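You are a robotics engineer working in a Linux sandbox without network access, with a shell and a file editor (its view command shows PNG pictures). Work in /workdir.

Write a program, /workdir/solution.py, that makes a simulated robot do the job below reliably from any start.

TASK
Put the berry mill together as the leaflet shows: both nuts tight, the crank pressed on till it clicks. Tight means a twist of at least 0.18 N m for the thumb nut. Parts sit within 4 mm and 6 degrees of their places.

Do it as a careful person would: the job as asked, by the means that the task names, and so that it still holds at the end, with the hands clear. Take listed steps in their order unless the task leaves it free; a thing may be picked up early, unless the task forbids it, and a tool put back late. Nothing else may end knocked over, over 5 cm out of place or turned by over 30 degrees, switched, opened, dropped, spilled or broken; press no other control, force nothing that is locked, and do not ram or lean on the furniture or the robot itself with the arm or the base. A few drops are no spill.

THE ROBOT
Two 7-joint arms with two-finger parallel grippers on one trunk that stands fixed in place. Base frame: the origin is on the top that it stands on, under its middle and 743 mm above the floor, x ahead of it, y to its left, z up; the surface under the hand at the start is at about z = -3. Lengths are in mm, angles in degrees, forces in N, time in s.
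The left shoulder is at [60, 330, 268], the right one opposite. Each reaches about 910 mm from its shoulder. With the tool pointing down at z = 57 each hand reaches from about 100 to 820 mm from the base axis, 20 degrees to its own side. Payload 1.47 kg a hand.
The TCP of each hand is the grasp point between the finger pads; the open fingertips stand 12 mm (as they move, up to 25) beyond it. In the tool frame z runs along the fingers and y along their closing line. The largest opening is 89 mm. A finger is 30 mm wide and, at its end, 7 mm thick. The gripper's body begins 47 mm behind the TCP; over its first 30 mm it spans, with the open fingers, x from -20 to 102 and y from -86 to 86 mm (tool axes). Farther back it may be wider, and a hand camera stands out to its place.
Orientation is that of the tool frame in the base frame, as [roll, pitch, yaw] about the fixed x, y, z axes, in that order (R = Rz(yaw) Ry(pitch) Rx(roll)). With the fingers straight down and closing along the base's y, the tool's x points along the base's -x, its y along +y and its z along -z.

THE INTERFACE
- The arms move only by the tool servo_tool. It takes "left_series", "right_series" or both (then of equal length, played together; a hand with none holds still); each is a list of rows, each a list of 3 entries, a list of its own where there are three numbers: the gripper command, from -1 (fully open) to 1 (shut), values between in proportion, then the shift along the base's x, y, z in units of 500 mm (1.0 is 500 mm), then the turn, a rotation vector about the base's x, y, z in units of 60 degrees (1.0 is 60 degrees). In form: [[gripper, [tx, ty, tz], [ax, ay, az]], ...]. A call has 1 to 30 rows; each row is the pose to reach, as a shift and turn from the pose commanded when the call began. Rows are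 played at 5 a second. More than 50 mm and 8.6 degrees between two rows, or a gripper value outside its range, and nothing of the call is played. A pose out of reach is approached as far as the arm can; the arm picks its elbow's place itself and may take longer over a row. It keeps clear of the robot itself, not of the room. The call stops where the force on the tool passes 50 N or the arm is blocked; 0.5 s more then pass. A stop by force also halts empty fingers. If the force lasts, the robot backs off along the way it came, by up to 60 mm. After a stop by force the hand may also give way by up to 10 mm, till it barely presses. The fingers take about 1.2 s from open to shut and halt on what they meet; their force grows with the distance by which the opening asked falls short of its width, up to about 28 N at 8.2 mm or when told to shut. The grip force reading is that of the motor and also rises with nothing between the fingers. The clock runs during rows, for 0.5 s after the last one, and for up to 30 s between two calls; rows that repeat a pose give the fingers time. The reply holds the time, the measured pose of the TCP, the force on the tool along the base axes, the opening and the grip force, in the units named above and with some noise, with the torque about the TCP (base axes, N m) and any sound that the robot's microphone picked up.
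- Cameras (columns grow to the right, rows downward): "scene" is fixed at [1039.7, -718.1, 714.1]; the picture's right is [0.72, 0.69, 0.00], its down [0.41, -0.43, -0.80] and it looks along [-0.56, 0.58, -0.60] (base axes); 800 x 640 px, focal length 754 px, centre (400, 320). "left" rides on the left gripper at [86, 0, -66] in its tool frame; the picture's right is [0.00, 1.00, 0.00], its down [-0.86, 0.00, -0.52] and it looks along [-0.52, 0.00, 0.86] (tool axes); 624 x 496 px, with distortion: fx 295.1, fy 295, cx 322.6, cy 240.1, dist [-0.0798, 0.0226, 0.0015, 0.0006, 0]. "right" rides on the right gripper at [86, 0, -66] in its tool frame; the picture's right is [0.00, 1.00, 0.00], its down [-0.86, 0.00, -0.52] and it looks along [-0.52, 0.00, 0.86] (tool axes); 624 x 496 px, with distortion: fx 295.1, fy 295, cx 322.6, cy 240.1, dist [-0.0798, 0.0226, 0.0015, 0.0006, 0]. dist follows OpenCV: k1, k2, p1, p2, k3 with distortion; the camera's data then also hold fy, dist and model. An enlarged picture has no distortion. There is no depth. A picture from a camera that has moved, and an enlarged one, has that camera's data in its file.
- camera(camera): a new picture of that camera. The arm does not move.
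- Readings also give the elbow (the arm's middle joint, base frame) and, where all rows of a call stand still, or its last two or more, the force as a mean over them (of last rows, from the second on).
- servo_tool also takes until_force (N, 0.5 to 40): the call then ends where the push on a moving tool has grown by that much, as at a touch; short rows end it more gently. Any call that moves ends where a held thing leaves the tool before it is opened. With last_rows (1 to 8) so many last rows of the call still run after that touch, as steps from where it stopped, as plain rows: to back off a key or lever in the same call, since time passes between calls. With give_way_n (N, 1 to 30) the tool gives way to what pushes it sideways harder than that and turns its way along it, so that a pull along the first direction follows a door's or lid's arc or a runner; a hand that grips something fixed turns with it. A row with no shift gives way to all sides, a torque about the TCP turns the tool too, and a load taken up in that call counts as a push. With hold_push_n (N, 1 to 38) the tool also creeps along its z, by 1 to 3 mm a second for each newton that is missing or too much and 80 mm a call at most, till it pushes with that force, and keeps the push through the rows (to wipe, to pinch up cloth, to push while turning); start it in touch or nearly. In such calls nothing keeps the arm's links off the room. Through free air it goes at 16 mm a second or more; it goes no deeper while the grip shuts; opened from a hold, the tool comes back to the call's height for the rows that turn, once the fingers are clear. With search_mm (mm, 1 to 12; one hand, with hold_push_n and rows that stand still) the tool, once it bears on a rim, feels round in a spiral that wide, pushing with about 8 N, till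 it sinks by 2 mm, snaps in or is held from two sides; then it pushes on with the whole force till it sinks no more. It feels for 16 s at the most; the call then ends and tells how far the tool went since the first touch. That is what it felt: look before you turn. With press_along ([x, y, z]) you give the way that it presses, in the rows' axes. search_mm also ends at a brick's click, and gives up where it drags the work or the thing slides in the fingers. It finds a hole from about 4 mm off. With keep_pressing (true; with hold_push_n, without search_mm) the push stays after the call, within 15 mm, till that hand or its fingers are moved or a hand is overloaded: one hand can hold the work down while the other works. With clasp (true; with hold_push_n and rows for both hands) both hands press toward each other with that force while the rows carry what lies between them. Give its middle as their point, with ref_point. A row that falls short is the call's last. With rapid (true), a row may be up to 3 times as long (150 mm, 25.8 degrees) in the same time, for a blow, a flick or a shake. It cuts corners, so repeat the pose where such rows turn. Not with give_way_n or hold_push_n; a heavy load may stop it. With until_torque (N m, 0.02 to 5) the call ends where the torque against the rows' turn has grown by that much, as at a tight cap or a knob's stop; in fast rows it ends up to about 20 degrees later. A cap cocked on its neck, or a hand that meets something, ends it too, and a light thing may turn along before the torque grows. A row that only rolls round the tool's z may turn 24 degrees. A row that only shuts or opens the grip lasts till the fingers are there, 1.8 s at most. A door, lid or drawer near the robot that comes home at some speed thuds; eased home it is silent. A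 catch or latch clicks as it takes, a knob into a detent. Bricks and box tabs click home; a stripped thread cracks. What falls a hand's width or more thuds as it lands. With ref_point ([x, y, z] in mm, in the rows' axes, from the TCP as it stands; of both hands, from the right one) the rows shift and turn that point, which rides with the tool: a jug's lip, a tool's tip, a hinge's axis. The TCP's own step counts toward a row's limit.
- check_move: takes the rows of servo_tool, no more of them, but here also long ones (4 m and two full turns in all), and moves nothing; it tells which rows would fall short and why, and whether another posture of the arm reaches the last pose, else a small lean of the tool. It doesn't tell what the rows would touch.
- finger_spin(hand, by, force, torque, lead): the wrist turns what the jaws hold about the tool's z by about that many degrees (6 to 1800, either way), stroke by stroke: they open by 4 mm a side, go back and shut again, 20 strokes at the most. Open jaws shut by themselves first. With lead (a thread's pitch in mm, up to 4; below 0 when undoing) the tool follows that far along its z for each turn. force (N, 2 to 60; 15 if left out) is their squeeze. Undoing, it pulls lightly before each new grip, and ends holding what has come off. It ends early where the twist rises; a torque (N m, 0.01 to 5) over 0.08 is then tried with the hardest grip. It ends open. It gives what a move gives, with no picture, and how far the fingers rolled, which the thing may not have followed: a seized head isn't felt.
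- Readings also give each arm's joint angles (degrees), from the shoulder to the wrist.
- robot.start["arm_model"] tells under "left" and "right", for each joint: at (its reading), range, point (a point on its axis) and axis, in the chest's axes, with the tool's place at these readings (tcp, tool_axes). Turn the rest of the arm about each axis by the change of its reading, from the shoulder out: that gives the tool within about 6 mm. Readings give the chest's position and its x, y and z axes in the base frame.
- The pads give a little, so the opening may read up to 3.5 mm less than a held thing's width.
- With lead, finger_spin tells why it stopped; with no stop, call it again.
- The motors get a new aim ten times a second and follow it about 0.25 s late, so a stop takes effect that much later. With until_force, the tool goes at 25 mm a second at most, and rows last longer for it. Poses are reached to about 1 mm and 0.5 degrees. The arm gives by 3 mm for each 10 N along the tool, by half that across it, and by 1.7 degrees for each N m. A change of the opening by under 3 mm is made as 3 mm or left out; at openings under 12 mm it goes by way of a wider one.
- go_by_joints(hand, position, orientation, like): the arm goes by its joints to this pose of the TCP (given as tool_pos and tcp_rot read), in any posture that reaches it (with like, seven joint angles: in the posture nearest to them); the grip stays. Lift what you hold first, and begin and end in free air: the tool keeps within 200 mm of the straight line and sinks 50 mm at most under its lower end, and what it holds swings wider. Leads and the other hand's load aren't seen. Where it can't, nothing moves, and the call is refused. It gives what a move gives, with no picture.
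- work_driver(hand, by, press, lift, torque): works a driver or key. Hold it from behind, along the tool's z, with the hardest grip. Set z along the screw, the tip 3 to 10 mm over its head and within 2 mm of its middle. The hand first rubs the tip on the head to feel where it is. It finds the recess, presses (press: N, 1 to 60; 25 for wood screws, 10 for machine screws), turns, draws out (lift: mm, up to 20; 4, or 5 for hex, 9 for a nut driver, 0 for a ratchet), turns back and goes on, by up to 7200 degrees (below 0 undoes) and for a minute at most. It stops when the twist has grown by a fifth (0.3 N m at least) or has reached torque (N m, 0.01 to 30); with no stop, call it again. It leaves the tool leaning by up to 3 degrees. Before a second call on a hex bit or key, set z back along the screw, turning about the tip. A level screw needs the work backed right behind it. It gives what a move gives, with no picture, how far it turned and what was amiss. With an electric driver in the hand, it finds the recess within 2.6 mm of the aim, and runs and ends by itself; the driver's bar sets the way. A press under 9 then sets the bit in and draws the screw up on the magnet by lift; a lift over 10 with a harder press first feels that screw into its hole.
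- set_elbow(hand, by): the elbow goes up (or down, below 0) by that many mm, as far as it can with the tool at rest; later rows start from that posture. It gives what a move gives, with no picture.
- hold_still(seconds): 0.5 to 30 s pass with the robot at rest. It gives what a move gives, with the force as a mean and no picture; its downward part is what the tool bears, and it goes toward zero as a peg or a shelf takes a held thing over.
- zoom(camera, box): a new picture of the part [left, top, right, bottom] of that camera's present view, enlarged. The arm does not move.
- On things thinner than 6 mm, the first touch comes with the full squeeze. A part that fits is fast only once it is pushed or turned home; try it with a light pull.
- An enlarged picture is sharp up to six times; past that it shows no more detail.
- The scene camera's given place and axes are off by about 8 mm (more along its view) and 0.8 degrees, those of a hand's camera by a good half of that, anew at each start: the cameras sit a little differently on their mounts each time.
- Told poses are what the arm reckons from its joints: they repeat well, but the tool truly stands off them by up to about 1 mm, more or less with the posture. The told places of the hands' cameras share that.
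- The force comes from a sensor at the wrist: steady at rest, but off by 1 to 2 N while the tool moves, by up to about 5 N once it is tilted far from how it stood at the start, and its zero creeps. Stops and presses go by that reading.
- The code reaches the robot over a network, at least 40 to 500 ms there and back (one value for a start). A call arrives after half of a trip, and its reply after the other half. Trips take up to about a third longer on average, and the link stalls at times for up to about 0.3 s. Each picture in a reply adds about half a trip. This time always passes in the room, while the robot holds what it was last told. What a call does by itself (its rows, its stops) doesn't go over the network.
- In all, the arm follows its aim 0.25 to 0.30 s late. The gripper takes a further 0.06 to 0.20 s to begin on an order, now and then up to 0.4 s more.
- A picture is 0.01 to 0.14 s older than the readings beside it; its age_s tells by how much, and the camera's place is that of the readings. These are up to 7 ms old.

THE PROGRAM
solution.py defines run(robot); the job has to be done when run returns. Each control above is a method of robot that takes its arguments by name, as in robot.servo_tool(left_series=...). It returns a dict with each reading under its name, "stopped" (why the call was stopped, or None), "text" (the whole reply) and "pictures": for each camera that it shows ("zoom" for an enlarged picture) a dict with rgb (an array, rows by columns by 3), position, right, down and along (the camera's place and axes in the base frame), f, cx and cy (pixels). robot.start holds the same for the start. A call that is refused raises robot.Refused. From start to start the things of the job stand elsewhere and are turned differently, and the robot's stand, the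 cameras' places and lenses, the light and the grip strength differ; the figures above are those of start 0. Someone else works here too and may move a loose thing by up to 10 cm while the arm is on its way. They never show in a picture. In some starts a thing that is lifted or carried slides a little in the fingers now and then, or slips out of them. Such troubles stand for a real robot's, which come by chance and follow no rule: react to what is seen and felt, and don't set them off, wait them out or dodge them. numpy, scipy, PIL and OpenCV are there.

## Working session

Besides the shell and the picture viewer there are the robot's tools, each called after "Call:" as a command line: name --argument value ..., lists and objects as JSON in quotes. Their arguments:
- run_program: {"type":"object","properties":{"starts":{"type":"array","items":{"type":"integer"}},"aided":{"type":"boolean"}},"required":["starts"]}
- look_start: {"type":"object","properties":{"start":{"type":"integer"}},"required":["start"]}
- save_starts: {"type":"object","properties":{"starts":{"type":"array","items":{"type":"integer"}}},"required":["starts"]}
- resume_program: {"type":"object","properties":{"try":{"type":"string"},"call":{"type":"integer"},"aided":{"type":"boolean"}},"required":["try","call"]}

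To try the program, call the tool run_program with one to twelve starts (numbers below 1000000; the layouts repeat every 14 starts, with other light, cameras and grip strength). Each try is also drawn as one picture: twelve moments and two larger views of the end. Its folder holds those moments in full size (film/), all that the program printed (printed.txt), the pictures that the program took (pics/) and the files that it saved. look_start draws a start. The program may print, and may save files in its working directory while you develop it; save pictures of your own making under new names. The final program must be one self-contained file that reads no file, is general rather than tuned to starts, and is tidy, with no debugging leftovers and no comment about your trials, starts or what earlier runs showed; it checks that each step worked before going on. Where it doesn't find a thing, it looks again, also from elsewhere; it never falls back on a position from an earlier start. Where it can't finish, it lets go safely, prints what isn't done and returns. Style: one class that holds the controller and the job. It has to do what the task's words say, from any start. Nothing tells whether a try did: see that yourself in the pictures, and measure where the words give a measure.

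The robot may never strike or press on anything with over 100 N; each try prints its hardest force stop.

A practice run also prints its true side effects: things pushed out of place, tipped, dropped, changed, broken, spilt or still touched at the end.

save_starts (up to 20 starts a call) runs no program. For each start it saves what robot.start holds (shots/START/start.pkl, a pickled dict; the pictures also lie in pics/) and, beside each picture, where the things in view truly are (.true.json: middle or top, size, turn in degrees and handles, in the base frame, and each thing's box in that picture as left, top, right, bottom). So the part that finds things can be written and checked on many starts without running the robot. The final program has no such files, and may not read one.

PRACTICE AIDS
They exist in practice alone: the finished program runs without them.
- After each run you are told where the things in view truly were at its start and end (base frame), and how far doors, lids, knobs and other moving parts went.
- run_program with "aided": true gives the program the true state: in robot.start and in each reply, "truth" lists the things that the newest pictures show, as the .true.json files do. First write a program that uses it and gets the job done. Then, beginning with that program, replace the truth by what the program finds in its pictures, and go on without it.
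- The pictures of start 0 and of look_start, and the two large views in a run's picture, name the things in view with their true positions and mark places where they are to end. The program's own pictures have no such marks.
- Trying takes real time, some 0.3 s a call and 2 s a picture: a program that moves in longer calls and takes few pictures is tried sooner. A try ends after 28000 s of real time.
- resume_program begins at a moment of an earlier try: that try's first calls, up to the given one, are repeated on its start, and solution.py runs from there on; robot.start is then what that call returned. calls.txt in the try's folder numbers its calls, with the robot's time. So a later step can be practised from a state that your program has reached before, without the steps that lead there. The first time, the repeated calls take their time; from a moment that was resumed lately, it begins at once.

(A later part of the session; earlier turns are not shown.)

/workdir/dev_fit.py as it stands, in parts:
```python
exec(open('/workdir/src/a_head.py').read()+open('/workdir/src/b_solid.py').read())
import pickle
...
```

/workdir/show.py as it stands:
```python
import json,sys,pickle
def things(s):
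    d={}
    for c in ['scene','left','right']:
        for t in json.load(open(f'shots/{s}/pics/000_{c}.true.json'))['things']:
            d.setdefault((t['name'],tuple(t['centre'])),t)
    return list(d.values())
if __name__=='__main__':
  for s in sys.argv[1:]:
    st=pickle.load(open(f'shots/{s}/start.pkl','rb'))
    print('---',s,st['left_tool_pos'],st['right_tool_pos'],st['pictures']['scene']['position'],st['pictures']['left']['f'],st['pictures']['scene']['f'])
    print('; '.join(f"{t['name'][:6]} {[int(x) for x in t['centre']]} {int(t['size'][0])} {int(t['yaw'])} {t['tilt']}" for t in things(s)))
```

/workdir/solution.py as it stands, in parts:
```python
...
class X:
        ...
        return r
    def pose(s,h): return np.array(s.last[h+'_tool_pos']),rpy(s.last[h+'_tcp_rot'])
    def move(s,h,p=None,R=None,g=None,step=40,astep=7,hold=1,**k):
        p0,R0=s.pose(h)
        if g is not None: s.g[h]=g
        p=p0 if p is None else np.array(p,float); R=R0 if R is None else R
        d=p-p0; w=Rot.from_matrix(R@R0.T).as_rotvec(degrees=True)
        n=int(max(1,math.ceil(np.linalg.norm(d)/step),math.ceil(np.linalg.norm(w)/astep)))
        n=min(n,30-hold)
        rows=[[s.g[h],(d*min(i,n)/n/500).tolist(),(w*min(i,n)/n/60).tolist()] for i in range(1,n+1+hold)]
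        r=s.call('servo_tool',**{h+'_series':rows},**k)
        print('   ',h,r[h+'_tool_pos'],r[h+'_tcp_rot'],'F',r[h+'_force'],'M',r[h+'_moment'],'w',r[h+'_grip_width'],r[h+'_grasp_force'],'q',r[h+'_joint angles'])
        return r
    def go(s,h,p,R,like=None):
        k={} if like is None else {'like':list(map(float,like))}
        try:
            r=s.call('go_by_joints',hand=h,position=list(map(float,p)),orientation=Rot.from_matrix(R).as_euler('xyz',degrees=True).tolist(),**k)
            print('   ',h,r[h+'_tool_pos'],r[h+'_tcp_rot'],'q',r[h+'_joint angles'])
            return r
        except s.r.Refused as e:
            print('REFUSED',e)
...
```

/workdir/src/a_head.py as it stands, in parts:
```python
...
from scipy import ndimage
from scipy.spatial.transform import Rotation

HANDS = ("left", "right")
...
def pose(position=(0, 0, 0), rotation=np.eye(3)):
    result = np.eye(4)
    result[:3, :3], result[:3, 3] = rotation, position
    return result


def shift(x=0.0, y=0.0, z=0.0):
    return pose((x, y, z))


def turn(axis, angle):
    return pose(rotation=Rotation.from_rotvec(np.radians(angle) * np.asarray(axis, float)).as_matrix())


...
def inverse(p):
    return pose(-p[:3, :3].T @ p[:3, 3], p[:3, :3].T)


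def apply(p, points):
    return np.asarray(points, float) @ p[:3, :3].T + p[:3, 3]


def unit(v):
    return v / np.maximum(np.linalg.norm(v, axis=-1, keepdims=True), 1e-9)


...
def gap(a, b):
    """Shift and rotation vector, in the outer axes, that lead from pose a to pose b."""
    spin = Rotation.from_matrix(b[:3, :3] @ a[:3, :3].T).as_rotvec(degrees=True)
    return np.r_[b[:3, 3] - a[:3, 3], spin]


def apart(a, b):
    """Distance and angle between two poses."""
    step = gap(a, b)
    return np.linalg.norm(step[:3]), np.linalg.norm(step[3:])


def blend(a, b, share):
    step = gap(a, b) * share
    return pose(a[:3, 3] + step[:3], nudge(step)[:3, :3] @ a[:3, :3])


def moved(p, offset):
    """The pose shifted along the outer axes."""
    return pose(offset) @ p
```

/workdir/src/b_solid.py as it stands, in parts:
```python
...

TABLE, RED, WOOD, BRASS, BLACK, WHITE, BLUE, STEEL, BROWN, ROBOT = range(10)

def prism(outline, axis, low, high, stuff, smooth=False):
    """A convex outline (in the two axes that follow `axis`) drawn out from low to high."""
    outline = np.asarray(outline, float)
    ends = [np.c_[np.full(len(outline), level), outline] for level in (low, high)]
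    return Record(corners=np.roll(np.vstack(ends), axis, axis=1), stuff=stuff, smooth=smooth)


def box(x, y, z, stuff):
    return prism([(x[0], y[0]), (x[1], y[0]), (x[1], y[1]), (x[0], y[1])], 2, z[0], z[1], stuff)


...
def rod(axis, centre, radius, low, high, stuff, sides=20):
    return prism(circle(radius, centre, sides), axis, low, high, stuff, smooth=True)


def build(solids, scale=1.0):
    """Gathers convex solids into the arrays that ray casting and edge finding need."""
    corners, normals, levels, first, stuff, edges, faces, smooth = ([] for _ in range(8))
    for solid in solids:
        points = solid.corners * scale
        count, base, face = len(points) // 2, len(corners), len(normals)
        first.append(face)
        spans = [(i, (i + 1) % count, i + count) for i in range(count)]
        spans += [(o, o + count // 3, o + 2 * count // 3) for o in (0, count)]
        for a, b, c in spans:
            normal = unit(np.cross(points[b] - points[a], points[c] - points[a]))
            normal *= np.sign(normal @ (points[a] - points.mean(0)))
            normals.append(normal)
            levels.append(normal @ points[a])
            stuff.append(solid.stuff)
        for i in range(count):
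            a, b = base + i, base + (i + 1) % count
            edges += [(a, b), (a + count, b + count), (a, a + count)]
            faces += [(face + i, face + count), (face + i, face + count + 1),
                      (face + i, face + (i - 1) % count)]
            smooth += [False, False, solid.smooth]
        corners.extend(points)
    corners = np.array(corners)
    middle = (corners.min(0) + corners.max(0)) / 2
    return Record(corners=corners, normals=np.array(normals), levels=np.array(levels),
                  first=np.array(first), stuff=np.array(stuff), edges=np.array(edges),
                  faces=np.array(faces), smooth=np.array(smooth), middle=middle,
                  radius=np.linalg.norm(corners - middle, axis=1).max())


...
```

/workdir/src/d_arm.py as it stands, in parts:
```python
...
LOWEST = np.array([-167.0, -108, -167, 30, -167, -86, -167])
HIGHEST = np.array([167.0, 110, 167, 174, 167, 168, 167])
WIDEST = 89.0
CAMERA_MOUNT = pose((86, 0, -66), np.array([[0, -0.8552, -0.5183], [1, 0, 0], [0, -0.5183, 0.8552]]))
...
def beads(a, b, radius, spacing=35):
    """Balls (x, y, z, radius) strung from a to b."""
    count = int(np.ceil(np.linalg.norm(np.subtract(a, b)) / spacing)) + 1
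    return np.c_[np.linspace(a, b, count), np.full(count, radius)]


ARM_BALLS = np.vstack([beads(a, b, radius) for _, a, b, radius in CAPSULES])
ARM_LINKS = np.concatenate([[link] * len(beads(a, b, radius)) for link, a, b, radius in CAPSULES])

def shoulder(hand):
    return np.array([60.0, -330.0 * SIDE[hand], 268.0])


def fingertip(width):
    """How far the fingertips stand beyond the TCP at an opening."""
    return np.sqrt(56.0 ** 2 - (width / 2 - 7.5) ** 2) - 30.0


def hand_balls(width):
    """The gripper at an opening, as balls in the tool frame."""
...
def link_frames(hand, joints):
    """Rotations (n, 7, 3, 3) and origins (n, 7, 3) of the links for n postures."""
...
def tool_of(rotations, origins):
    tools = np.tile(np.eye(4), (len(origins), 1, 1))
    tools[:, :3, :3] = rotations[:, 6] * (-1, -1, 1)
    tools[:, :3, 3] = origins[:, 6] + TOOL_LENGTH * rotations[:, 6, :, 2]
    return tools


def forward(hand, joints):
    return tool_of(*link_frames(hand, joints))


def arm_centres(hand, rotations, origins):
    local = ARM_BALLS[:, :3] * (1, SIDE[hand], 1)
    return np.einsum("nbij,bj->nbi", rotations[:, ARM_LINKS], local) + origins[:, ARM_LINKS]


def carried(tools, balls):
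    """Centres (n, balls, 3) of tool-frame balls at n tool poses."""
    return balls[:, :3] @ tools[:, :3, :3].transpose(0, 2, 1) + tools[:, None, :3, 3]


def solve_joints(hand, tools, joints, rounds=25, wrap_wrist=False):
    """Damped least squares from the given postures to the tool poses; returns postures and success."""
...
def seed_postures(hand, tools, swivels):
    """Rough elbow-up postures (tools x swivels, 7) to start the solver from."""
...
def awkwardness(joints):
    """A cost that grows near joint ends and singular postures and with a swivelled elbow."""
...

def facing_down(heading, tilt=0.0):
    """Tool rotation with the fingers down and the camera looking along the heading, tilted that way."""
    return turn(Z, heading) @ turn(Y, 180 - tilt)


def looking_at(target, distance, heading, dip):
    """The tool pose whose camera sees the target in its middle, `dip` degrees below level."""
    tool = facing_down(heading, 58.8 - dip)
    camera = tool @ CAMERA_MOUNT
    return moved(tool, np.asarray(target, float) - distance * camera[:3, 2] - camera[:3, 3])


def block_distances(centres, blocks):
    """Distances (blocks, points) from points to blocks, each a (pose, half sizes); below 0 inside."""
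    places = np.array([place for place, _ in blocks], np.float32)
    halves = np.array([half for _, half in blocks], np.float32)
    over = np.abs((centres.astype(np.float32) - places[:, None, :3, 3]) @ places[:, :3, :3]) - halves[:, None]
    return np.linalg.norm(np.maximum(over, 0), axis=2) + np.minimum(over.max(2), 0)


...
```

View /workdir/v/a.png

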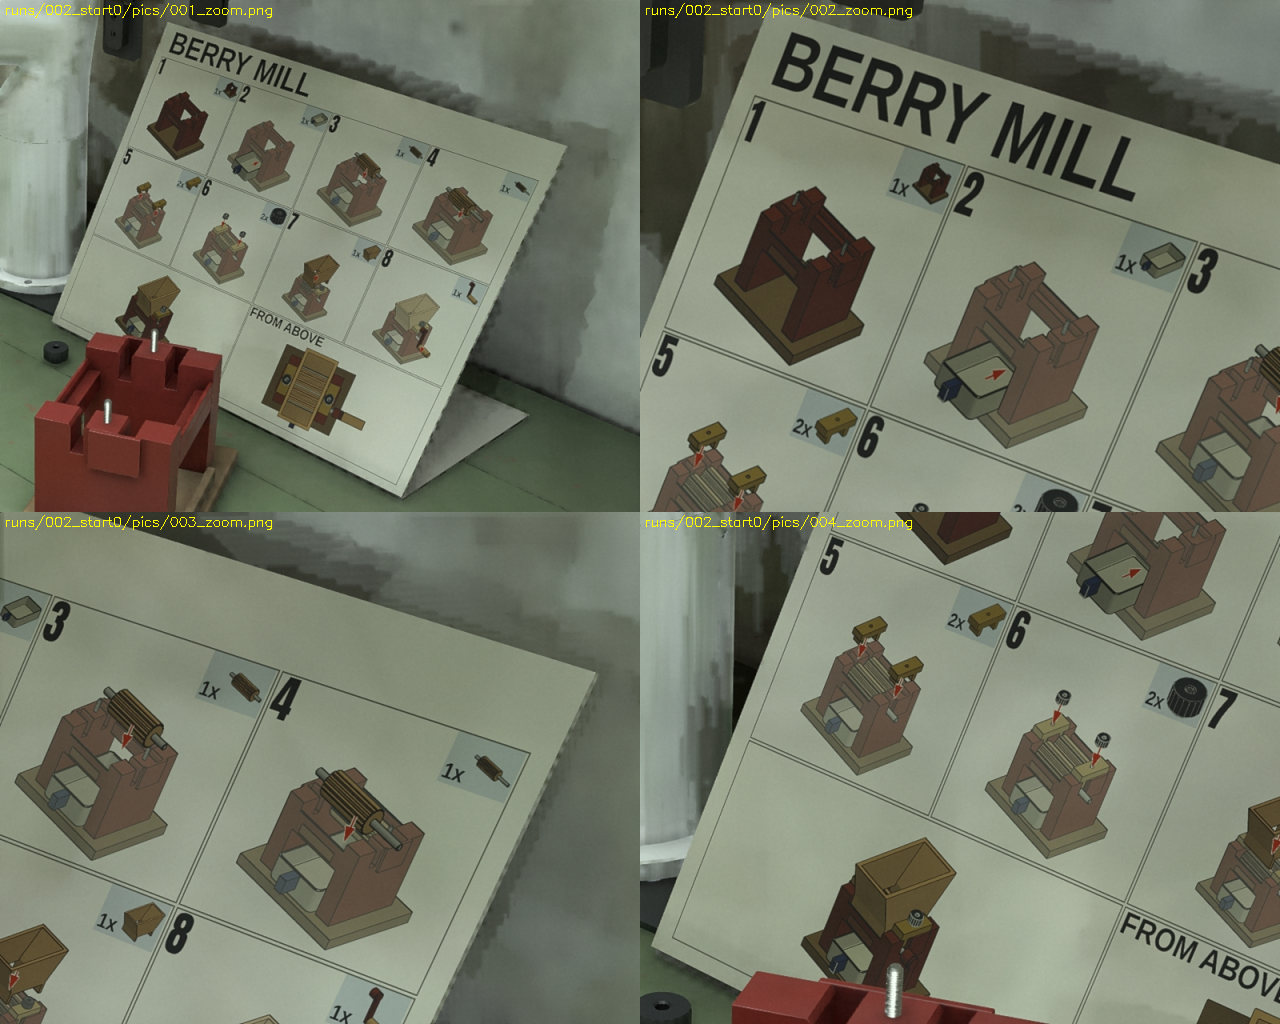

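```bash
cd /workdir; python - <<'E'
import re
s=open('src/b_solid.py').read()
s=s.replace("""    corners = np.array(corners)
    middle""","""    corners = np.array(corners)
    lows, highs = (np.array([end(solid.corners, 0) for solid in solids]) * scale for end in (np.min, np.max))
    middle""")
s=s.replace("""smooth=np.array(smooth), middle=middle,
                  radius""","""smooth=np.array(smooth), lows=lows, highs=highs, middle=middle,
                  radius""")
s+='''
def box_distance(points, low, high):
    return np.linalg.norm(np.maximum(np.maximum(low - points, points - high), 0), axis=-1)


def body_gaps(centres, radii, bodies, enough=40.0):
    """Least gap, up to `enough`, between each of n sets of balls and the (shape, pose) bodies."""
    points, radii = centres.reshape(-1, 3), np.tile(radii, len(centres))
    gaps = np.full(len(points), enough)
    for shape, place in bodies:
        local = (points - place[:3, 3]) @ place[:3, :3]
        near = np.flatnonzero(box_distance(local, shape.lows.min(0), shape.highs.max(0)) - radii < gaps)
        for some in np.array_split(near, len(near) // 4000 + 1) if len(near) else ():
            planes = np.maximum.reduceat(local[some] @ shape.normals.T - shape.levels, shape.first, axis=1)
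            boxes = box_distance(local[some, None], shape.lows, shape.highs)
            distance = np.where(planes < 0, planes, np.maximum(planes, boxes)).min(1)
            gaps[some] = np.minimum(gaps[some], distance - radii[some])
    return gaps.reshape(centres.shape[:2]).min(1)


def ball_gaps(centres, radii, others, other_radii):
    """Least gap between each of n sets of balls and other balls (one set, or one for each)."""
    squares = ((centres ** 2).sum(-1)[..., None] - 2 * centres @ others.swapaxes(-1, -2)
               + (others ** 2).sum(-1)[..., None, :])
    return (np.sqrt(np.maximum(squares, 0)) - radii[:, None] - other_radii).min((1, 2))


def skin(shape, spacing=22.0):
    """Points along the edges of a shape, about `spacing` apart."""
    ends = shape.corners[shape.edges]
    points = np.vstack([np.linspace(a, b, int(np.linalg.norm(a - b) / spacing) + 2) for a, b in ends])
    points = points[np.argsort(-np.linalg.norm(points - shape.middle, axis=1))]
    return points[np.unique(np.round(points / spacing * 1.5), axis=0, return_index=True)[1]]


'''
open('src/b_solid.py','w').write(s)
s=open('src/d_arm.py').read()
s=s[:s.index('def block_distances')]
s=s.replace("""def fingertip(""",'''def column(hand):
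    return beads(shoulder(hand) * (1, 1, 0.15), shoulder(hand) * (1, 1, 0.85), 53)


def fingertip(''')
open('src/d_arm.py','w').write(s)
E
cat > src/c_parts.py <<'E'
# ------------------------------------------------------------------ parts
# Sizes are those of a mill with a 200 mm base; the common scale is measured at run time.
# The frame's x runs along the shafts toward the crank, and the pan enters from its -y.

def frame_solids():
    solids = [box((-100, 100), (-75, 75), (0, 12.5), BROWN), box((-40, 40), (63, 67.5), (12.5, 21), BROWN)]
    for side in (-1, 1):
        wall = (48 * side, 76 * side)
        solids += [box(wall, (-58, 58), (12.5, 93.6), RED), rod(2, (62 * side, 0), 3, 121.4, 141.5, STEEL, 12)]
        solids += [box(wall, span, (93.6, 121.4), RED) for span in ((-58, -27.5), (-13.9, 13.9), (27.5, 58))]
        solids += [box((76 * side, 80 * side), (-33.8 if side < 0 else -13.7, 33.8), (85.5, 121), RED),
                   box((-48, 48), (43 * side, 58 * side), (82.4, 99), RED),
                   box((-48, 48), (55 * side, 58 * side), (99, 109.2), RED)]
    return solids


def rounded(half_x, half_y, radius):
    angle = np.radians([90 * quarter + step for quarter in range(4) for step in (0, 45, 90)])
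    signs = np.repeat([(1, 1), (-1, 1), (-1, -1), (1, -1)], 3, axis=0)
    return signs * (half_x - radius, half_y - radius) + radius * np.c_[np.cos(angle), np.sin(angle)]


def pan_solids():
    outer, inner = rounded(45, 65, 7), rounded(42.5, 62.5, 4.5)
    walls = [prism([outer[i], outer[i - 1], inner[i - 1], inner[i]], 2, 0, 35, WHITE, True)
             for i in range(len(outer))]
    return walls + [prism(inner, 2, 0, 2.5, WHITE, True), box((-6.5, 6.5), (-91, -65), (16, 33), BLUE)]


def roller_solids(shaft_end):
    return [rod(0, (0, 0), 19, -46, 46, WOOD), rod(0, (0, 0), 6, -74, shaft_end, STEEL, 12)]


def cap_solids():
    legs = [box((-12.4, 12.4), (16.1 * side, 25.9 * side), (0, 14.8), BRASS) for side in (-1, 1)]
    return legs + [box((-14, 14), (-36, 36), (14.8, 26.5), BRASS), rod(2, (0, 0), 3.6, 14.78, 26.52, BLACK, 12)]


def nut_solids():
    return [rod(2, (0, 0), 12.7, 3, 15.5, BLACK), rod(2, (0, 0), 9, 0, 3, BLACK),
            rod(2, (0, 0), 4.1, -0.02, 15.52, HOLE, 12)]


def hopper_solids():
    solids = []
    for s in (-1, 1):
        solids += [prism([(-51.3, 24.9), (51.3, 24.9), (86, 89.5), (-86, 89.5)], 0, 38 * s, 46 * s, WOOD),
                   prism([(44.4 * s, 24.9), (51.3 * s, 24.9), (86 * s, 89.5), (77.6 * s, 89.5)], 0, -38, 38, WOOD),
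                   box((-46, 46), (44.4 * s, 52.8 * s), (0, 24.9), WOOD)]
    return solids


def crank_solids():
    return [rod(0, (0, 0), 11, 0, 28, RED), box((18, 28), (-8, 8), (-64, 0), RED),
            rod(0, (0, -64), 11, 29, 86, WOOD)]


def cradle_solids():
    return [box((-50, 50), (-65, 65), (0, 6), BROWN)]


def leaflet_solids():
    return [prism([(-95, 0), (95, 0), (70, 260)], 0, -210, 210, WHITE)]


def grips(centres, closing, approach, width, depths, tilts, cost=0.0):
    """Ways to hold a part: the fingertips pass each centre by a depth, tilted about the closing line."""
    closing, approach = unit(np.array(closing, float)), unit(np.array(approach, float))
    found = []
    for centre, depth, tilt, side in itertools.product(centres, depths, tilts, (1, -1)):
        along = turn(closing, tilt)[:3, :3] @ approach
        found.append(Record(rotation=np.c_[np.cross(side * closing, along), side * closing, along], width=width,
                            tips=np.array(centre) + depth * along,
                            cost=cost + (tilt / 40) ** 2 + (depths[0] - depth) / 8))
    return found


FAN = (0, 15, -15, 30, -30, 45, -45)
LEAN = np.array([0, -34.7, -64.6])


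def kind(name, solids, grips=(), seats=(), way=(), twins=(0,)):
    """`seats`: its places in the frame; `way`: offsets by which it comes there; `twins`: turns about z that
    leave it the same."""
    return Record(name=name, solids=solids, grips=list(grips), seats=list(seats), way=list(way), twins=twins)


def roller(name, shaft_end, slot, drop, twins):
    return kind(name, roller_solids(shaft_end), grips([(0, 0, 0)], Y, -Z, 38, (5,), (0, 15, -15, 30, -30)),
                [shift(0, slot, 99.6)], [(0, 0, 85), (0, 0, 45), (0, 0, drop)], twins)


FRAME = kind("frame", frame_solids())
PAN = kind("pan", pan_solids(),
           grips([(0, -83, 24)], X, -Z, 13, (8, 4), (0, 10, 20, 30, 40, -15, -30))
           + grips([(x, y, 27) for x in (-43.7, 43.7) for y in (0, -35, 35)], X, -Z, 2.5, (10,), FAN, 2)
           + grips([(0, 63.7, 27)], Y, -Z, 2.5, (10,), FAN, 2),
           [shift(0, -2.5, 12.5)], [(0, -135, 60), (0, -135, 4), (0, -65, 4), (0, 0, 4)])
SHORT_ROLLER = roller("short roller", 74, 21, 8, (0, 180))
LONG_ROLLER = roller("long roller", 104, -21, 19, (0,))
CAP = kind("cap", cap_solids(),
           grips([(0, 0, 21)], X, -Z, 28, (4, 0), (0, 15, -15, 30, -30, 45, -45))
           + grips([(0, 0, 21)], Y, -Z, 72, (4, 0), (0, 15, -15, 30, -30), 1),
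           [shift(x, 0, 106.6) for x in (-62, 62)], [(0, 0, 85), (0, 0, 40), (0, 0, 0)], (0, 180))
NUT = kind("nut", nut_solids(), grips([(0, 0, 9)], X, -Z, 25.4, (5.5, 0), FAN),
           [shift(x, 0, 133.1) for x in (-62, 62)], [(0, 0, 70), (0, 0, 30), (0, 0, 0)], range(0, 360, 30))
HOPPER = kind("hopper", hopper_solids(),
              grips([(x, 0, 78) for x in (-42, 42)], X, -Z, 8, (14,), FAN)
              + grips([(x, y, 78) for x in (-42, 42) for y in (-40, 40)], X, -Z, 8, (14,), FAN, 1.5)
              + grips([(0, 76, 78.5)], np.cross(X, LEAN), LEAN, 7, (14,), FAN, 1.5)
              + grips([(0, -76, 78.5)], np.cross(X, LEAN * (1, -1, 1)), LEAN * (1, -1, 1), 7, (14,), FAN, 1.5),
              [shift(0, 0, 99)], [(0, 0, 90), (0, 0, 50), (0, 0, 0)], (0, 180))
CRANK = kind("crank", crank_solids())
CRADLE = kind("cradle", cradle_solids(), twins=(0, 180))
LEAFLET = kind("leaflet", leaflet_solids())


E
sed -i 's/^TABLE, RED, WOOD, BRASS, BLACK, WHITE, BLUE, STEEL, BROWN, ROBOT = range(10)/TABLE, RED, WOOD, BRASS, BLACK, WHITE, BLUE, STEEL, BROWN, HOLE, ROBOT = range(11)/' src/b_solid.py
python - <<'E'
import sys;sys.path.insert(0,'/workdir')
from show import things
import numpy as np
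for s in range(14):
    T={t['name']:t for t in things(s)}
    print(s,{k[:6]:(t['size'],t['foot_top_z']) for k,t in T.items() if k in('leaflet','mill frame')})
E
```

```text
0 {'mill f': ([188.0, 141.0, 133.0], [-3.0, 131.0]), 'leafle': ([420.0, 193.0, 265.0], [-3.0, 263.0])}
1 {'mill f': ([190.0, 143.0, 135.0], [-1.0, 134.0]), 'leafle': ([398.0, 183.0, 252.0], [-1.0, 251.0])}
2 {'mill f': ([199.0, 149.0, 141.0], [-7.0, 134.0]), 'leafle': ([396.0, 182.0, 250.0], [-7.0, 243.0])}
3 {'mill f': ([189.0, 142.0, 135.0], [-8.0, 127.0])}
4 {'mill f': ([196.0, 147.0, 139.0], [-1.0, 138.0]), 'leafle': ([412.0, 189.0, 260.0], [-1.0, 259.0])}
5 {'mill f': ([199.0, 149.0, 141.0], [-3.0, 138.0]), 'leafle': ([435.0, 199.0, 275.0], [-3.0, 271.0])}
6 {'mill f': ([197.0, 148.0, 140.0], [-9.0, 131.0]), 'leafle': ([445.0, 204.0, 281.0], [-9.0, 272.0])}
7 {'mill f': ([196.0, 147.0, 139.0], [-2.0, 137.0]), 'leafle': ([433.0, 199.0, 274.0], [-2.0, 272.0])}
8 {'mill f': ([189.0, 142.0, 134.0], [-1.0, 133.0]), 'leafle': ([407.0, 187.0, 257.0], [-1.0, 256.0])}
9 {'mill f': ([190.0, 142.0, 135.0], [-2.0, 133.0]), 'leafle': ([421.0, 193.0, 266.0], [-2.0, 264.0])}
10 {'mill f': ([185.0, 139.0, 131.0], [-3.0, 128.0]), 'leafle': ([405.0, 186.0, 256.0], [-3.0, 252.0])}
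11 {'mill f': ([185.0, 139.0, 132.0], [0.0, 131.0]), 'leafle': ([413.0, 190.0, 261.0], [0.0, 261.0])}
12 {'mill f': ([190.0, 142.0, 135.0], [-5.0, 130.0]), 'leafle': ([420.0, 193.0, 265.0], [-5.0, 260.0])}
13 {'mill f': ([200.0, 150.0, 142.0], [-9.0, 133.0]), 'leafle': ([408.0, 187.0, 258.0], [-9.0, 249.0])}
```

```bash
cd /workdir; python - <<'E'
s=open('src/c_parts.py').read()
s=s.replace("""              grips([(x, 0, 78) for x in (-42, 42)], X, -Z, 8, (14,), FAN)
              + grips([(x, y, 78) for x in (-42, 42) for y in (-40, 40)], X, -Z, 8, (14,), FAN, 1.5)
              + grips([(0, 76, 78.5)], np.cross(X, LEAN), LEAN, 7, (14,), FAN, 1.5)
              + grips([(0, -76, 78.5)], np.cross(X, LEAN * (1, -1, 1)), LEAN * (1, -1, 1), 7, (14,), FAN, 1.5),
""","""              grips([(42, 0, 78)], X, -Z, 8, (14,), FAN)
              + grips([(42, y, 78) for y in (-40, 40)], X, -Z, 8, (14,), FAN, 1.5)
              + grips([(0, 76, 78.5)], np.cross(X, LEAN), LEAN, 7, (14,), FAN, 1.5),
""")
s=s.replace("""prism([(-95, 0), (95, 0), (70, 260)], 0, -210, 210, WHITE)""","""prism([(-96, 0), (96, 0), (45, 265)], 0, -210, 210, WHITE)""")
open('src/c_parts.py','w').write(s)
E
cat > src/g_motion.py <<'E'
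# -------------------------------------------------------------------- job

SWIVELS = (0, 35, -35, 70, -70)
ARM_MARGIN = 12.0
JOINT_WEIGHTS = np.array([1.0, 1.0, 0.7, 0.7, 0.4, 0.4, 0.2])


class MillBuilder:
    """Controls the two arms and puts the mill together. A step that fails raises RuntimeError."""

    def __init__(self, robot):
        self.robot, self.now = robot, dict(robot.start)
        self.opening = {hand: self.width(hand) for hand in HANDS}
        self.load = {hand: None for hand in HANDS}
        self.rest = {}
        self.things, self.room = [], []
        self.table, self.scale = 0.0, 1.0
        self.random = np.random.default_rng(0)

    # ---------------------------------------------------------- readings

    def call(self, control, **arguments):
        reply = getattr(self.robot, control)(**arguments)
        self.now.update(reply)
        return reply

    def tool(self, hand):
        rotation = Rotation.from_euler("xyz", self.now[hand + "_tcp_rot"], degrees=True)
        return pose(self.now[hand + "_tool_pos"], rotation.as_matrix())

    def joints(self, hand):
        return np.array(self.now[hand + "_joint angles"])

    def width(self, hand):
        return self.now[hand + "_grip_width"]

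    # -------------------------------------------------- what is in the way

    def bodies(self, *without):
        """The room and the things that stand in it."""
        left_out = [id(thing) for thing in (*without, *self.load.values())]
        return self.room + [(thing.shape, thing.place) for thing in self.things if id(thing) not in left_out]

    def gear(self, hand):
        """The gripper and what it holds, as balls in the tool frame."""
        balls, load = hand_balls(self.width(hand)), self.load[hand]
        if load:
            points = apply(load.hold, skin(load.shape))
            balls = np.vstack([balls, np.c_[points, np.full(len(points), 2.0)]])
        return balls

    def figure(self, hand, joints=None):
        """An arm with its column and gripper, as balls in the base frame."""
        frames, gear = link_frames(hand, self.joints(hand) if joints is None else joints), self.gear(hand)
        return np.vstack([column(hand), np.c_[arm_centres(hand, *frames)[0], ARM_BALLS[:, 3]],
                          np.c_[carried(tool_of(*frames), gear)[0], gear[:, 3]]])

    def arm_gaps(self, hand, joints, bodies, partner, gear=None):
        """For each posture, how much room the arm has to spare; with `gear`, the gripper too."""
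        frames = link_frames(hand, joints)
        arm, radii = arm_centres(hand, *frames), ARM_BALLS[:, 3]
        balls = hand_balls(WIDEST) if gear is None else gear
        ends, own, fore = carried(tool_of(*frames), balls), column(hand), ARM_LINKS >= 3
        gaps = [body_gaps(arm[:, ARM_LINKS > 0], radii[ARM_LINKS > 0], bodies) - ARM_MARGIN,
                ball_gaps(arm, radii, partner[:, :3], partner[:, 3]) - ARM_MARGIN,
                ball_gaps(ends, balls[:, 3], partner[:, :3], partner[:, 3]) - ARM_MARGIN,
                ball_gaps(ends, balls[:, 3], own[:, :3], own[:, 3]),
                ball_gaps(arm[:, fore], radii[fore], own[:, :3], own[:, 3]) - ARM_MARGIN,
                ball_gaps(ends, balls[:, 3], arm[:, ARM_LINKS < 4], radii[ARM_LINKS < 4]) - ARM_MARGIN,
                ball_gaps(arm[:, ARM_LINKS > 3], radii[ARM_LINKS > 3],
                          arm[:, ARM_LINKS < 2], radii[ARM_LINKS < 2]) - ARM_MARGIN]
        if gear is not None:
            gaps.append(body_gaps(ends, balls[:, 3], bodies))
        return np.min(gaps, axis=0)

    def postures(self, hand, chains, bodies, partner=None):
        """For chains of tool poses (n, steps, 4, 4): costs (inf where none fits) and the postures along them."""
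        partner = self.figure(other(hand), self.rest.get(other(hand))) if partner is None else partner
        tools = np.repeat(chains, len(SWIVELS), axis=0)
        found, costs = np.zeros((*tools.shape[:2], 7)), np.zeros(len(tools))
        alive = np.arange(len(tools))
        joints = seed_postures(hand, chains[:, 0], SWIVELS) if len(tools) else None
        for step in range(tools.shape[1]):
            if len(alive):
                joints, solved = solve_joints(hand, tools[alive, step], joints, wrap_wrist=step == 0)
                alive, joints = alive[solved], joints[solved]
            if len(alive):
                gaps = self.arm_gaps(hand, joints, bodies, partner)
                costs[alive] = np.maximum(costs[alive], awkwardness(joints) + 2 * np.clip(1 - gaps / 28, 0, 1))
                found[alive, step] = joints
                alive, joints = alive[gaps > 0], joints[gaps > 0]
        costs = np.where(np.isin(np.arange(len(tools)), alive), costs, np.inf).reshape(-1, len(SWIVELS))
        best = np.arange(len(chains)) * len(SWIVELS) + costs.argmin(1)
        return costs.min(1), found[best]

    # ------------------------------------------------------------ moving

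    def rows(self, hand, poses, speed):
        """Servo rows that lead the tool through the poses at about `speed` mm a second."""
        start = last = self.tool(hand)
        command, rows = float(np.clip(1 - 2 * self.opening[hand] / WIDEST, -1, 1)), []
        for goal in poses:
            distance, angle = apart(last, goal)
            count = int(max(distance, angle * 6) / (speed / 5)) + 1
            for share in np.arange(1, count + 1) / count:
                step = gap(start, blend(last, goal, share))
                rows.append([command, (step[:3] / 500).tolist(), (step[3:] / 60).tolist()])
            last = goal
        return rows

    def glide(self, hand, *poses, speed=120.0, wait=1, **options):
        """Moves the tool along straight lines; returns why it was stopped, if it was."""
        rows = self.rows(hand, poses, speed)
        while len(rows) + wait > 30:
            speed *= 1.2
            rows = self.rows(hand, poses, speed)
        return self.call("servo_tool", **{hand + "_series": rows + rows[-1:] * wait}, **options)["stopped"]

    def set_grip(self, hand, opening):
        self.opening[hand] = float(np.clip(opening, 0, WIDEST))
        self.glide(hand, self.tool(hand), wait=3 + int(abs(self.width(hand) - opening) / 14))

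    def route(self, hand, goal):
        """Postures by which the arm gets to the goal posture through free air, or None."""
        start, bodies, gear = self.joints(hand), self.bodies(), self.gear(hand)
        partner = self.figure(other(hand))
        ends = np.array([start, goal])
        need = np.minimum(self.arm_gaps(hand, ends, bodies, partner, gear) - 2, 22)
        upright = forward(hand, ends)[:, 2, 2].max() + (0.2 if self.load[hand] else 1.0)

        def free(joints):
            aside = np.linalg.norm((joints[:, None] - ends) * JOINT_WEIGHTS, axis=2)
            wanted = np.minimum((need + 1.5 * aside).min(1), np.maximum(need.min(), 0) + 22).clip(None, 22)
            return ((self.arm_gaps(hand, joints, bodies, partner, gear) >= np.minimum(wanted, eager))
                    & (forward(hand, joints)[:, 2, 2] <= upright))

        def passable(a, b):
            return free(np.linspace(a, b, int(np.abs((a - b) * JOINT_WEIGHTS).sum() / 3) + 3)[1:-1]).all()

        for count, spread, eager in ((0, 0, 22), (120, 14, 22), (240, 30, 12), (400, 55, 4)):
            between = start + self.random.uniform(-0.1, 1.1, (count, 1)).clip(0, 1) * (goal - start)
            between += self.random.normal(0, spread, (count, 7)) * (1, 0.7, 0.7, 0.7, 0.4, 0.5, 1)
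            between -= self.random.uniform(0, 30, (count, 1)) * (0, 1, 0, 0, 0, -1, 0)
            between = between.clip(LOWEST, HIGHEST)
            nodes = np.vstack([ends, between[free(between)]]) if count else ends
            lengths = np.linalg.norm((nodes[:, None] - nodes) * JOINT_WEIGHTS, axis=2) + 6
            checked = set()
            for _ in range(70):
                before = csgraph.dijkstra(lengths, indices=0, return_predecessors=True)[1]
                path = [1]
                while path[-1] > 0:
                    path.append(before[path[-1]])
                if path[-1] < 0:
                    break
                for a, b in zip(path, path[1:]):
                    if (a, b) not in checked and not passable(nodes[a], nodes[b]):
                        lengths[a, b] = lengths[b, a] = np.inf
                        break
                    checked.add((a, b))
                else:
                    return nodes[path[::-1]]
        return None

    def swing(self, hand, start, goal):
        """One joint move; it is halved where the tool would stray far from the straight line."""
        places = forward(hand, np.linspace(start, goal, 9))[:, :3, 3]
        if (np.linalg.norm(places - np.linspace(places[0], places[-1], 9), axis=1).max() > 110
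                or places[:, 2].min() < min(places[0, 2], places[-1, 2]) - 25):
            self.swing(hand, start, (start + goal) / 2)
            return self.swing(hand, (start + goal) / 2, goal)
        tool = forward(hand, goal)[0]
        angles = Rotation.from_matrix(tool[:3, :3]).as_euler("xyz", degrees=True)
        try:
            reply = self.call("go_by_joints", hand=hand, position=tool[:3, 3].tolist(),
                              orientation=angles.tolist(), like=goal.tolist())
        except self.robot.Refused as refusal:
            raise RuntimeError(f"the {hand} arm cannot make a move: {refusal}") from refusal
        if reply["stopped"] or apart(self.tool(hand), tool)[0] > 15:
            raise RuntimeError(f"the {hand} arm was stopped on its way")

    def travel(self, hand, goal):
        path = self.route(hand, goal)
        if path is None:
            raise RuntimeError(f"the {hand} arm finds no free way")
        for start, end in zip(path, path[1:]):
            if np.abs(start - end).max() > 0.5:
                self.swing(hand, start, end)

    def choose_rest(self, hand):
        """A folded posture in which the arm leaves the table to the other one."""
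        folds = np.array([(heading, lift, 0, 150, 0, 30 - lift, 0)
                          for heading in range(-100, 61, 10) for lift in (-50, -35)], float)
        gaps = self.arm_gaps(hand, folds, self.bodies(), column(other(hand)), hand_balls(WIDEST))
        self.rest[hand] = folds[np.argmax(np.minimum(gaps, 25) - np.abs(folds[:, 0] + 70) / 30)]

    def make_way_for(self, hand):
        """Parks the other arm."""
        idle = other(hand)
        if np.abs(self.joints(idle) - self.rest[idle]).max() > 8:
            self.travel(idle, self.rest[idle])

E
python - <<'E'
s=open('/workdir/src/a_head.py').read()
s=s.replace("from scipy.spatial","from scipy.sparse import csgraph\nfrom scipy.spatial")
open('/workdir/src/a_head.py','w').write(s)
s=open('/workdir/src/d_arm.py').read()
s=s.replace("def shoulder(",'''def other(hand):
    return HANDS[1 - HANDS.index(hand)]


def shoulder(''')
s=s.replace("def facing_down(",'''def fixtures(table):
    """The table top, the arms' foot plates and the pole between the arms, as bodies."""
    solids = [box((-3000, 3000), (-3000, 3000), (table - 200, table), TABLE)]
    feet = [solid for y in (-330, 330) for solid in (
        box((-7, 127), (y - 67, y + 67), (table, 4), ROBOT), rod(2, (60, y), 65, 0, 16, ROBOT, 12),
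        box((-45, 60), (y - 32, y + 32), (15, 75), ROBOT))]
    stand = [rod(2, (0, 0), 50, table, 48, ROBOT, 12), rod(2, (0, 0), 36, 48, 75, ROBOT, 12),
             box((-112, 52), (-29, 29), (72, 92), ROBOT)]
    pole = build([rod(2, (0, 0), 28, -10, 620, ROBOT, 8), box((-70, 70), (-80, 80), (600, 760), ROBOT)])
    return [(build(group), np.eye(4)) for group in (solids, feet[:3], feet[3:], stand)] + [
        (pole, shift(z=90) @ turn(Y, -13.7))]


def facing_down(''')
open('/workdir/src/d_arm.py','w').write(s)
E
cat > src/h_handle.py <<'E'
    # ----------------------------------------------- taking and putting

    def sized(self, p):
        """A pose given in the parts' nominal sizes, at this mill's scale."""
        return pose(p[:3, 3] * self.scale, p[:3, :3])

    def hold_of(self, grip):
        """The tool's pose in the part's frame for a grip."""
        back = fingertip(grip.width * self.scale) * grip.rotation[:, 2]
        return pose(grip.tips * self.scale - back, grip.rotation)

    def spread(self, grip, play):
        return min(grip.width * self.scale + play, WIDEST)

    def free_ways(self, hand, options, bodies):
        """Fills in cost and postures of options (each with chain, gear and cost); returns those that work."""
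        clear = []
        for option in options:
            balls = hand_balls(option.opening)
            gaps = body_gaps(carried(option.chain, balls), balls[:, 3] + 0.1 * (balls[:, 3] - 3.5), bodies, 8.0)
            if gaps.min() > 0.5:
                option.cost += (8 - gaps.min()) / 16
                clear.append(option)
        if not clear:
            return []
        costs, postures = self.postures(hand, np.array([option.chain for option in clear]), bodies)
        for option, cost, joints in zip(clear, costs, postures):
            option.cost, option.joints, option.hand = option.cost + cost, joints, hand
        return sorted((option for option in clear if np.isfinite(option.cost)), key=lambda option: option.cost)

    def ways_to_take(self, hand, thing, place, grips):
        options = []
        for grip, twin, play in itertools.product(grips, thing.kind.twins, (26,)):
            at = place @ turn(Z, twin) @ self.hold_of(grip)
            chain = np.array([at @ shift(z=-85), at @ shift(z=-40), at, moved(at, 70 * Z)])
            options.append(Record(grip=grip, twin=twin, opening=self.spread(grip, play), chain=chain, cost=grip.cost))
        return self.free_ways(hand, options, self.bodies(thing) + [(thing.shape, place)])

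    def ways_to_put(self, hand, thing, frame, seats, grips):
        options = []
        for grip, seat, twin in itertools.product(grips, seats, thing.kind.twins):
            held = turn(Z, twin) @ self.hold_of(grip)
            chain = [frame @ self.sized(shift(*offset) @ seat) @ held for offset in thing.kind.way]
            chain = np.array(chain + [chain[-1] @ shift(z=-60)])
            options.append(Record(grip=grip, seat=seat, twin=twin, opening=self.spread(grip, 4), chain=chain, cost=0))
        return self.free_ways(hand, options, self.bodies(thing))

    def plan(self, thing, seats):
        """The cheapest pair of a way to take the thing and a way to put it in a seat, or None."""
        pairs = []
        for hand in HANDS:
            takes = self.ways_to_take(hand, thing, thing.place, thing.kind.grips)
            grips = list({id(take.grip): take.grip for take in takes}.values())
            puts = self.ways_to_put(hand, thing, self.frame.place, seats, grips)
            pairs += [(take, put) for take in takes for put in puts if take.grip is put.grip]
        return min(pairs, key=lambda pair: pair[0].cost + pair[1].cost, default=None)

E
cat > src/x_dev.py <<'E'

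import pickle,time
NAMES={'mill frame':FRAME,'juice pan':PAN,'long-shafted roller':LONG_ROLLER,'short-shafted roller':SHORT_ROLLER,'bearing cap':CAP,'thumb nut':NUT,'wooden hopper':HOPPER,'crank':CRANK,'roller cradle':CRADLE,'leaflet':LEAFLET}
def true_place(t,s,z0):
    k=NAMES[t['name']];c=np.array(t['centre'],float)
    sh=build(k.solids,s if k is not LEAFLET else t['size'][0]/420)
    R=turn(Z,t['yaw'])
    if k in(LONG_ROLLER,SHORT_ROLLER): R=turn(Z,t['yaw']+90)
    if k is CRANK: R=turn(Z,t['yaw']-90)@turn(X,90)
    return sh,moved(R,c-R[:3,:3]@sh.middle)
class Dev(MillBuilder):
    quiet=False
    def call(s,control,**k):
        t=time.time();r=MillBuilder.call(s,control,**k)
        h=k.get('hand') or ('left' if 'left_series' in k else 'right')
        if 'left_tool_pos' in r and not s.quiet:
            print(control,{a:(np.round(b).astype(int).tolist() if isinstance(b,list) else b) for a,b in k.items() if 'series' not in a and a not in('position','orientation')},'%.1fs'%(time.time()-t),'t',r['time_s'],r['stopped'] or '',h[0],r[h+'_tool_pos'],r[h+'_tcp_rot'],'F',r[h+'_force'],'M',r[h+'_moment'],'w',r[h+'_grip_width'],r[h+'_grasp_force'],'q',np.round(r[h+'_joint angles']).astype(int).tolist(),[l for l in r['text'].split('\n') if not l.startswith(('left','right','time','chest'))])
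        return r
    def truth(s,T):
        f=[t for t in T if t['name']=='mill frame'][0];s.scale=f['size'][0]/200;s.table=f['foot_top_z'][0]
        s.things=[]
        for t in T:
            sh,p=true_place(t,s.scale,s.table);s.things.append(Record(kind=NAMES[t['name']],shape=sh,place=p,seat=None,hold=None))
        s.frame=s.of(FRAME)[0];s.room=fixtures(s.table)
        for l in s.of(LEAFLET): s.room.append((build([box((-3000,3000),(100,400),(-800,2000),WHITE)]),l.place))
        for h in HANDS: s.choose_rest(h)
    def of(s,k): return [t for t in s.things if t.kind is k]
    def shot(s,h,tag,box=None):
        r=s.robot.zoom(camera=h,box=box) if box else s.robot.camera(camera=h)
        c=dict(list(r['pictures'].values())[0]);c['tag']=tag;c['hand']=h;c['tool']=s.tool(h) if h in HANDS else None;c['truth']=r.get('truth');c['width']=s.width(h) if h in HANDS else 0
        s.log=getattr(s,'log',[])+[c];pickle.dump(s.log,open('log.pkl','wb'));return c
    def zoomat(s,h,tag,P,rad):
        c=s.tool(h)@CAMERA_MOUNT if h in HANDS else None
        if h in HANDS: d=apply(inverse(c),P);f,cx,cy,W,H=285,322.6,240.1,624,496
        else:
            c=s.robot.start['pictures']['scene'];d=np.array([c['right'],c['down'],c['along']])@(P-np.array(c['position']));f,cx,cy,W,H=c['f'],400,320,800,640
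        u,v=d[:2]/d[2]*f+[cx,cy];r=f*rad/d[2]
        return s.shot(h,tag,[int(max(0,u-r*1.25)),int(max(0,v-r)),int(min(W,u+r*1.25)),int(min(H,v+r))])
    def tour(s,h,tag,P,rad,views):
        for az,el,d in views:
            T=looking_at(P,d,az,el);o=s.free_ways(h,[Record(chain=np.array([T]),opening=s.width(h),cost=0)],s.bodies())
            if not o: print('skip',tag,az,el);continue
            try: s.travel(h,o[0].joints[0])
            except RuntimeError as e: print(e);continue
            s.call('hold_still',seconds=.5);s.zoomat(h,tag,P,rad)
E
cat > mk.sh <<'E'
#!/bin/bash
# mk.sh EXPERIMENT : builds a dev solution.py
cd /workdir/src; cat a_head.py b_solid.py c_parts.py d_arm.py $(ls e_see.py 2>/dev/null) g_motion.py h_handle.py x_dev.py $1 > ../solution.py
E
chmod +x mk.sh; ./mk.sh ""; cat > t4.py <<'E'
exec(open('solution.py').read())
from show import things
import sys
for s in map(int,sys.argv[1:]):
    st=pickle.load(open(f'shots/{s}/start.pkl','rb'))
    m=Dev(Record(start=st));m.truth(things(s));print(s,m.rest)
    for k in(PAN,SHORT_ROLLER,LONG_ROLLER,CAP,NUT,HOPPER):
        for t in m.of(k):
            t0=time.time();p=m.plan(t,k.seats)
            if p:
                a,b=p;print(k.name,a.hand,'%.1f %.1f'%(a.cost,b.cost),a.grip.tips.round(),a.grip.rotation[:,2].round(2),a.joints[0].round(),b.joints[0].round(),'%.1fs'%(time.time()-t0))
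            else: print(k.name,None,[len(m.ways_to_take(h,t,t.place,k.grips)) for h in HANDS],[len(m.ways_to_put(h,t,m.frame.place,k.seats,k.grips)) for h in HANDS])
E
python t4.py 12 0
```

```text
12 {'left': array([ 10., -50.,   0., 150.,   0.,  80.,   0.]), 'right': array([-70., -50.,   0., 150.,   0.,  80.,   0.])}
pan None [5, 103] [0, 0]
short roller left 0.0 0.3 [ 0.  0. -5.] [ 0.  0. -1.] [ 72.  -6.   0. 142.  -0.  44.   4.] [ 59.  30.  -0.  82.   0.  68. -26.] 0.2s
long roller left 0.0 0.0 [ 0.  0. -5.] [ 0.  0. -1.] [ 82.  -4.  -0. 140.  -0.  44.  14.] [ 63.  26.  -0.  88.   0.  66. -22.] 0.1s
cap left 2.6 0.3 [ 0.  0. 21.] [ 0.    0.26 -0.97] [149. -43. -33. 164. -30.  71. -12.] [52. 23.  0. 87. 13. 78. 54.] 0.5s
cap left 0.0 0.3 [ 0.  0. 17.] [ 0.  0. -1.] [ 50.  -3.   0. 139.   0.  44.  12.] [  58.   16.    0.   98.    0.   66. -117.] 1.1s
nut right 0.1 0.0 [0. 0. 4.] [ 0.  0. -1.] [  63.   11.   -0.  125.    0.   45. -122.] [ 14. -32.  -0. 148.  -0.  64.  39.] 4.0s
nut left 0.1 0.0 [0. 0. 4.] [ 0.  0. -1.] [ 43.  -0.  -0. 139.  -0.  42. -89.] [63. 41.  0. 60.  0. 79. 38.] 3.4s
hopper right 0.0 0.0 [42.  0. 64.] [ 0.  0. -1.] [-27.  24.   0.  95.  -0.  61.  18.] [ 17. -33.  -0. 141.  -0.  71.  12.] 0.6s
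0 {'left': array([  0., -50.,   0., 150.,   0.,  80.,   0.]), 'right': array([-70., -50.,   0., 150.,   0.,  80.,   0.])}
pan None [50, 102] [0, 0]
short roller left 0.0 0.3 [ 0.  0. -5.] [ 0.  0. -1.] [  71.   -7.   -0.  143.    0.   44. -124.] [ 35.  -2.   0. 126.  -0.  56. -33.] 0.2s
long roller left 0.1 0.1 [ 0.  0. -5.] [ 0.  0. -1.] [ 76.   3.  -0. 131.   0.  46.  61.] [  4.  -7.  34. 130.   5.  56. -32.] 0.1s
cap left 0.0 0.3 [ 0.  0. 17.] [ 0.  0. -1.] [ 53.  26.   0. 100.   0.  54.  -5.] [  41.    4.    0.  114.   -0.   62. -117.] 0.9s
cap right 0.0 0.3 [ 0.  0. 17.] [ 0.  0. -1.] [ 79.   3.  -0. 132.   0.  45.  52.] [54. 17. -0. 97. -0. 66. 32.] 0.7s
nut None [0, 0] [620, 554]
nut right 0.1 0.0 [0. 0. 4.] [ 0.  0. -1.] [  75.   23.    0.  107.    0.   50. -128.] [54. 17. -0. 97.  0. 66. 32.] 3.0s
hopper right 2.2 0.1 [-7. 70. 68.] [-0.5  -0.41 -0.76] [-28.  48.  33.  81.  17.  33. -22.] [ 31.  42.   0.  58.  35. 101. -73.] 0.3s
```

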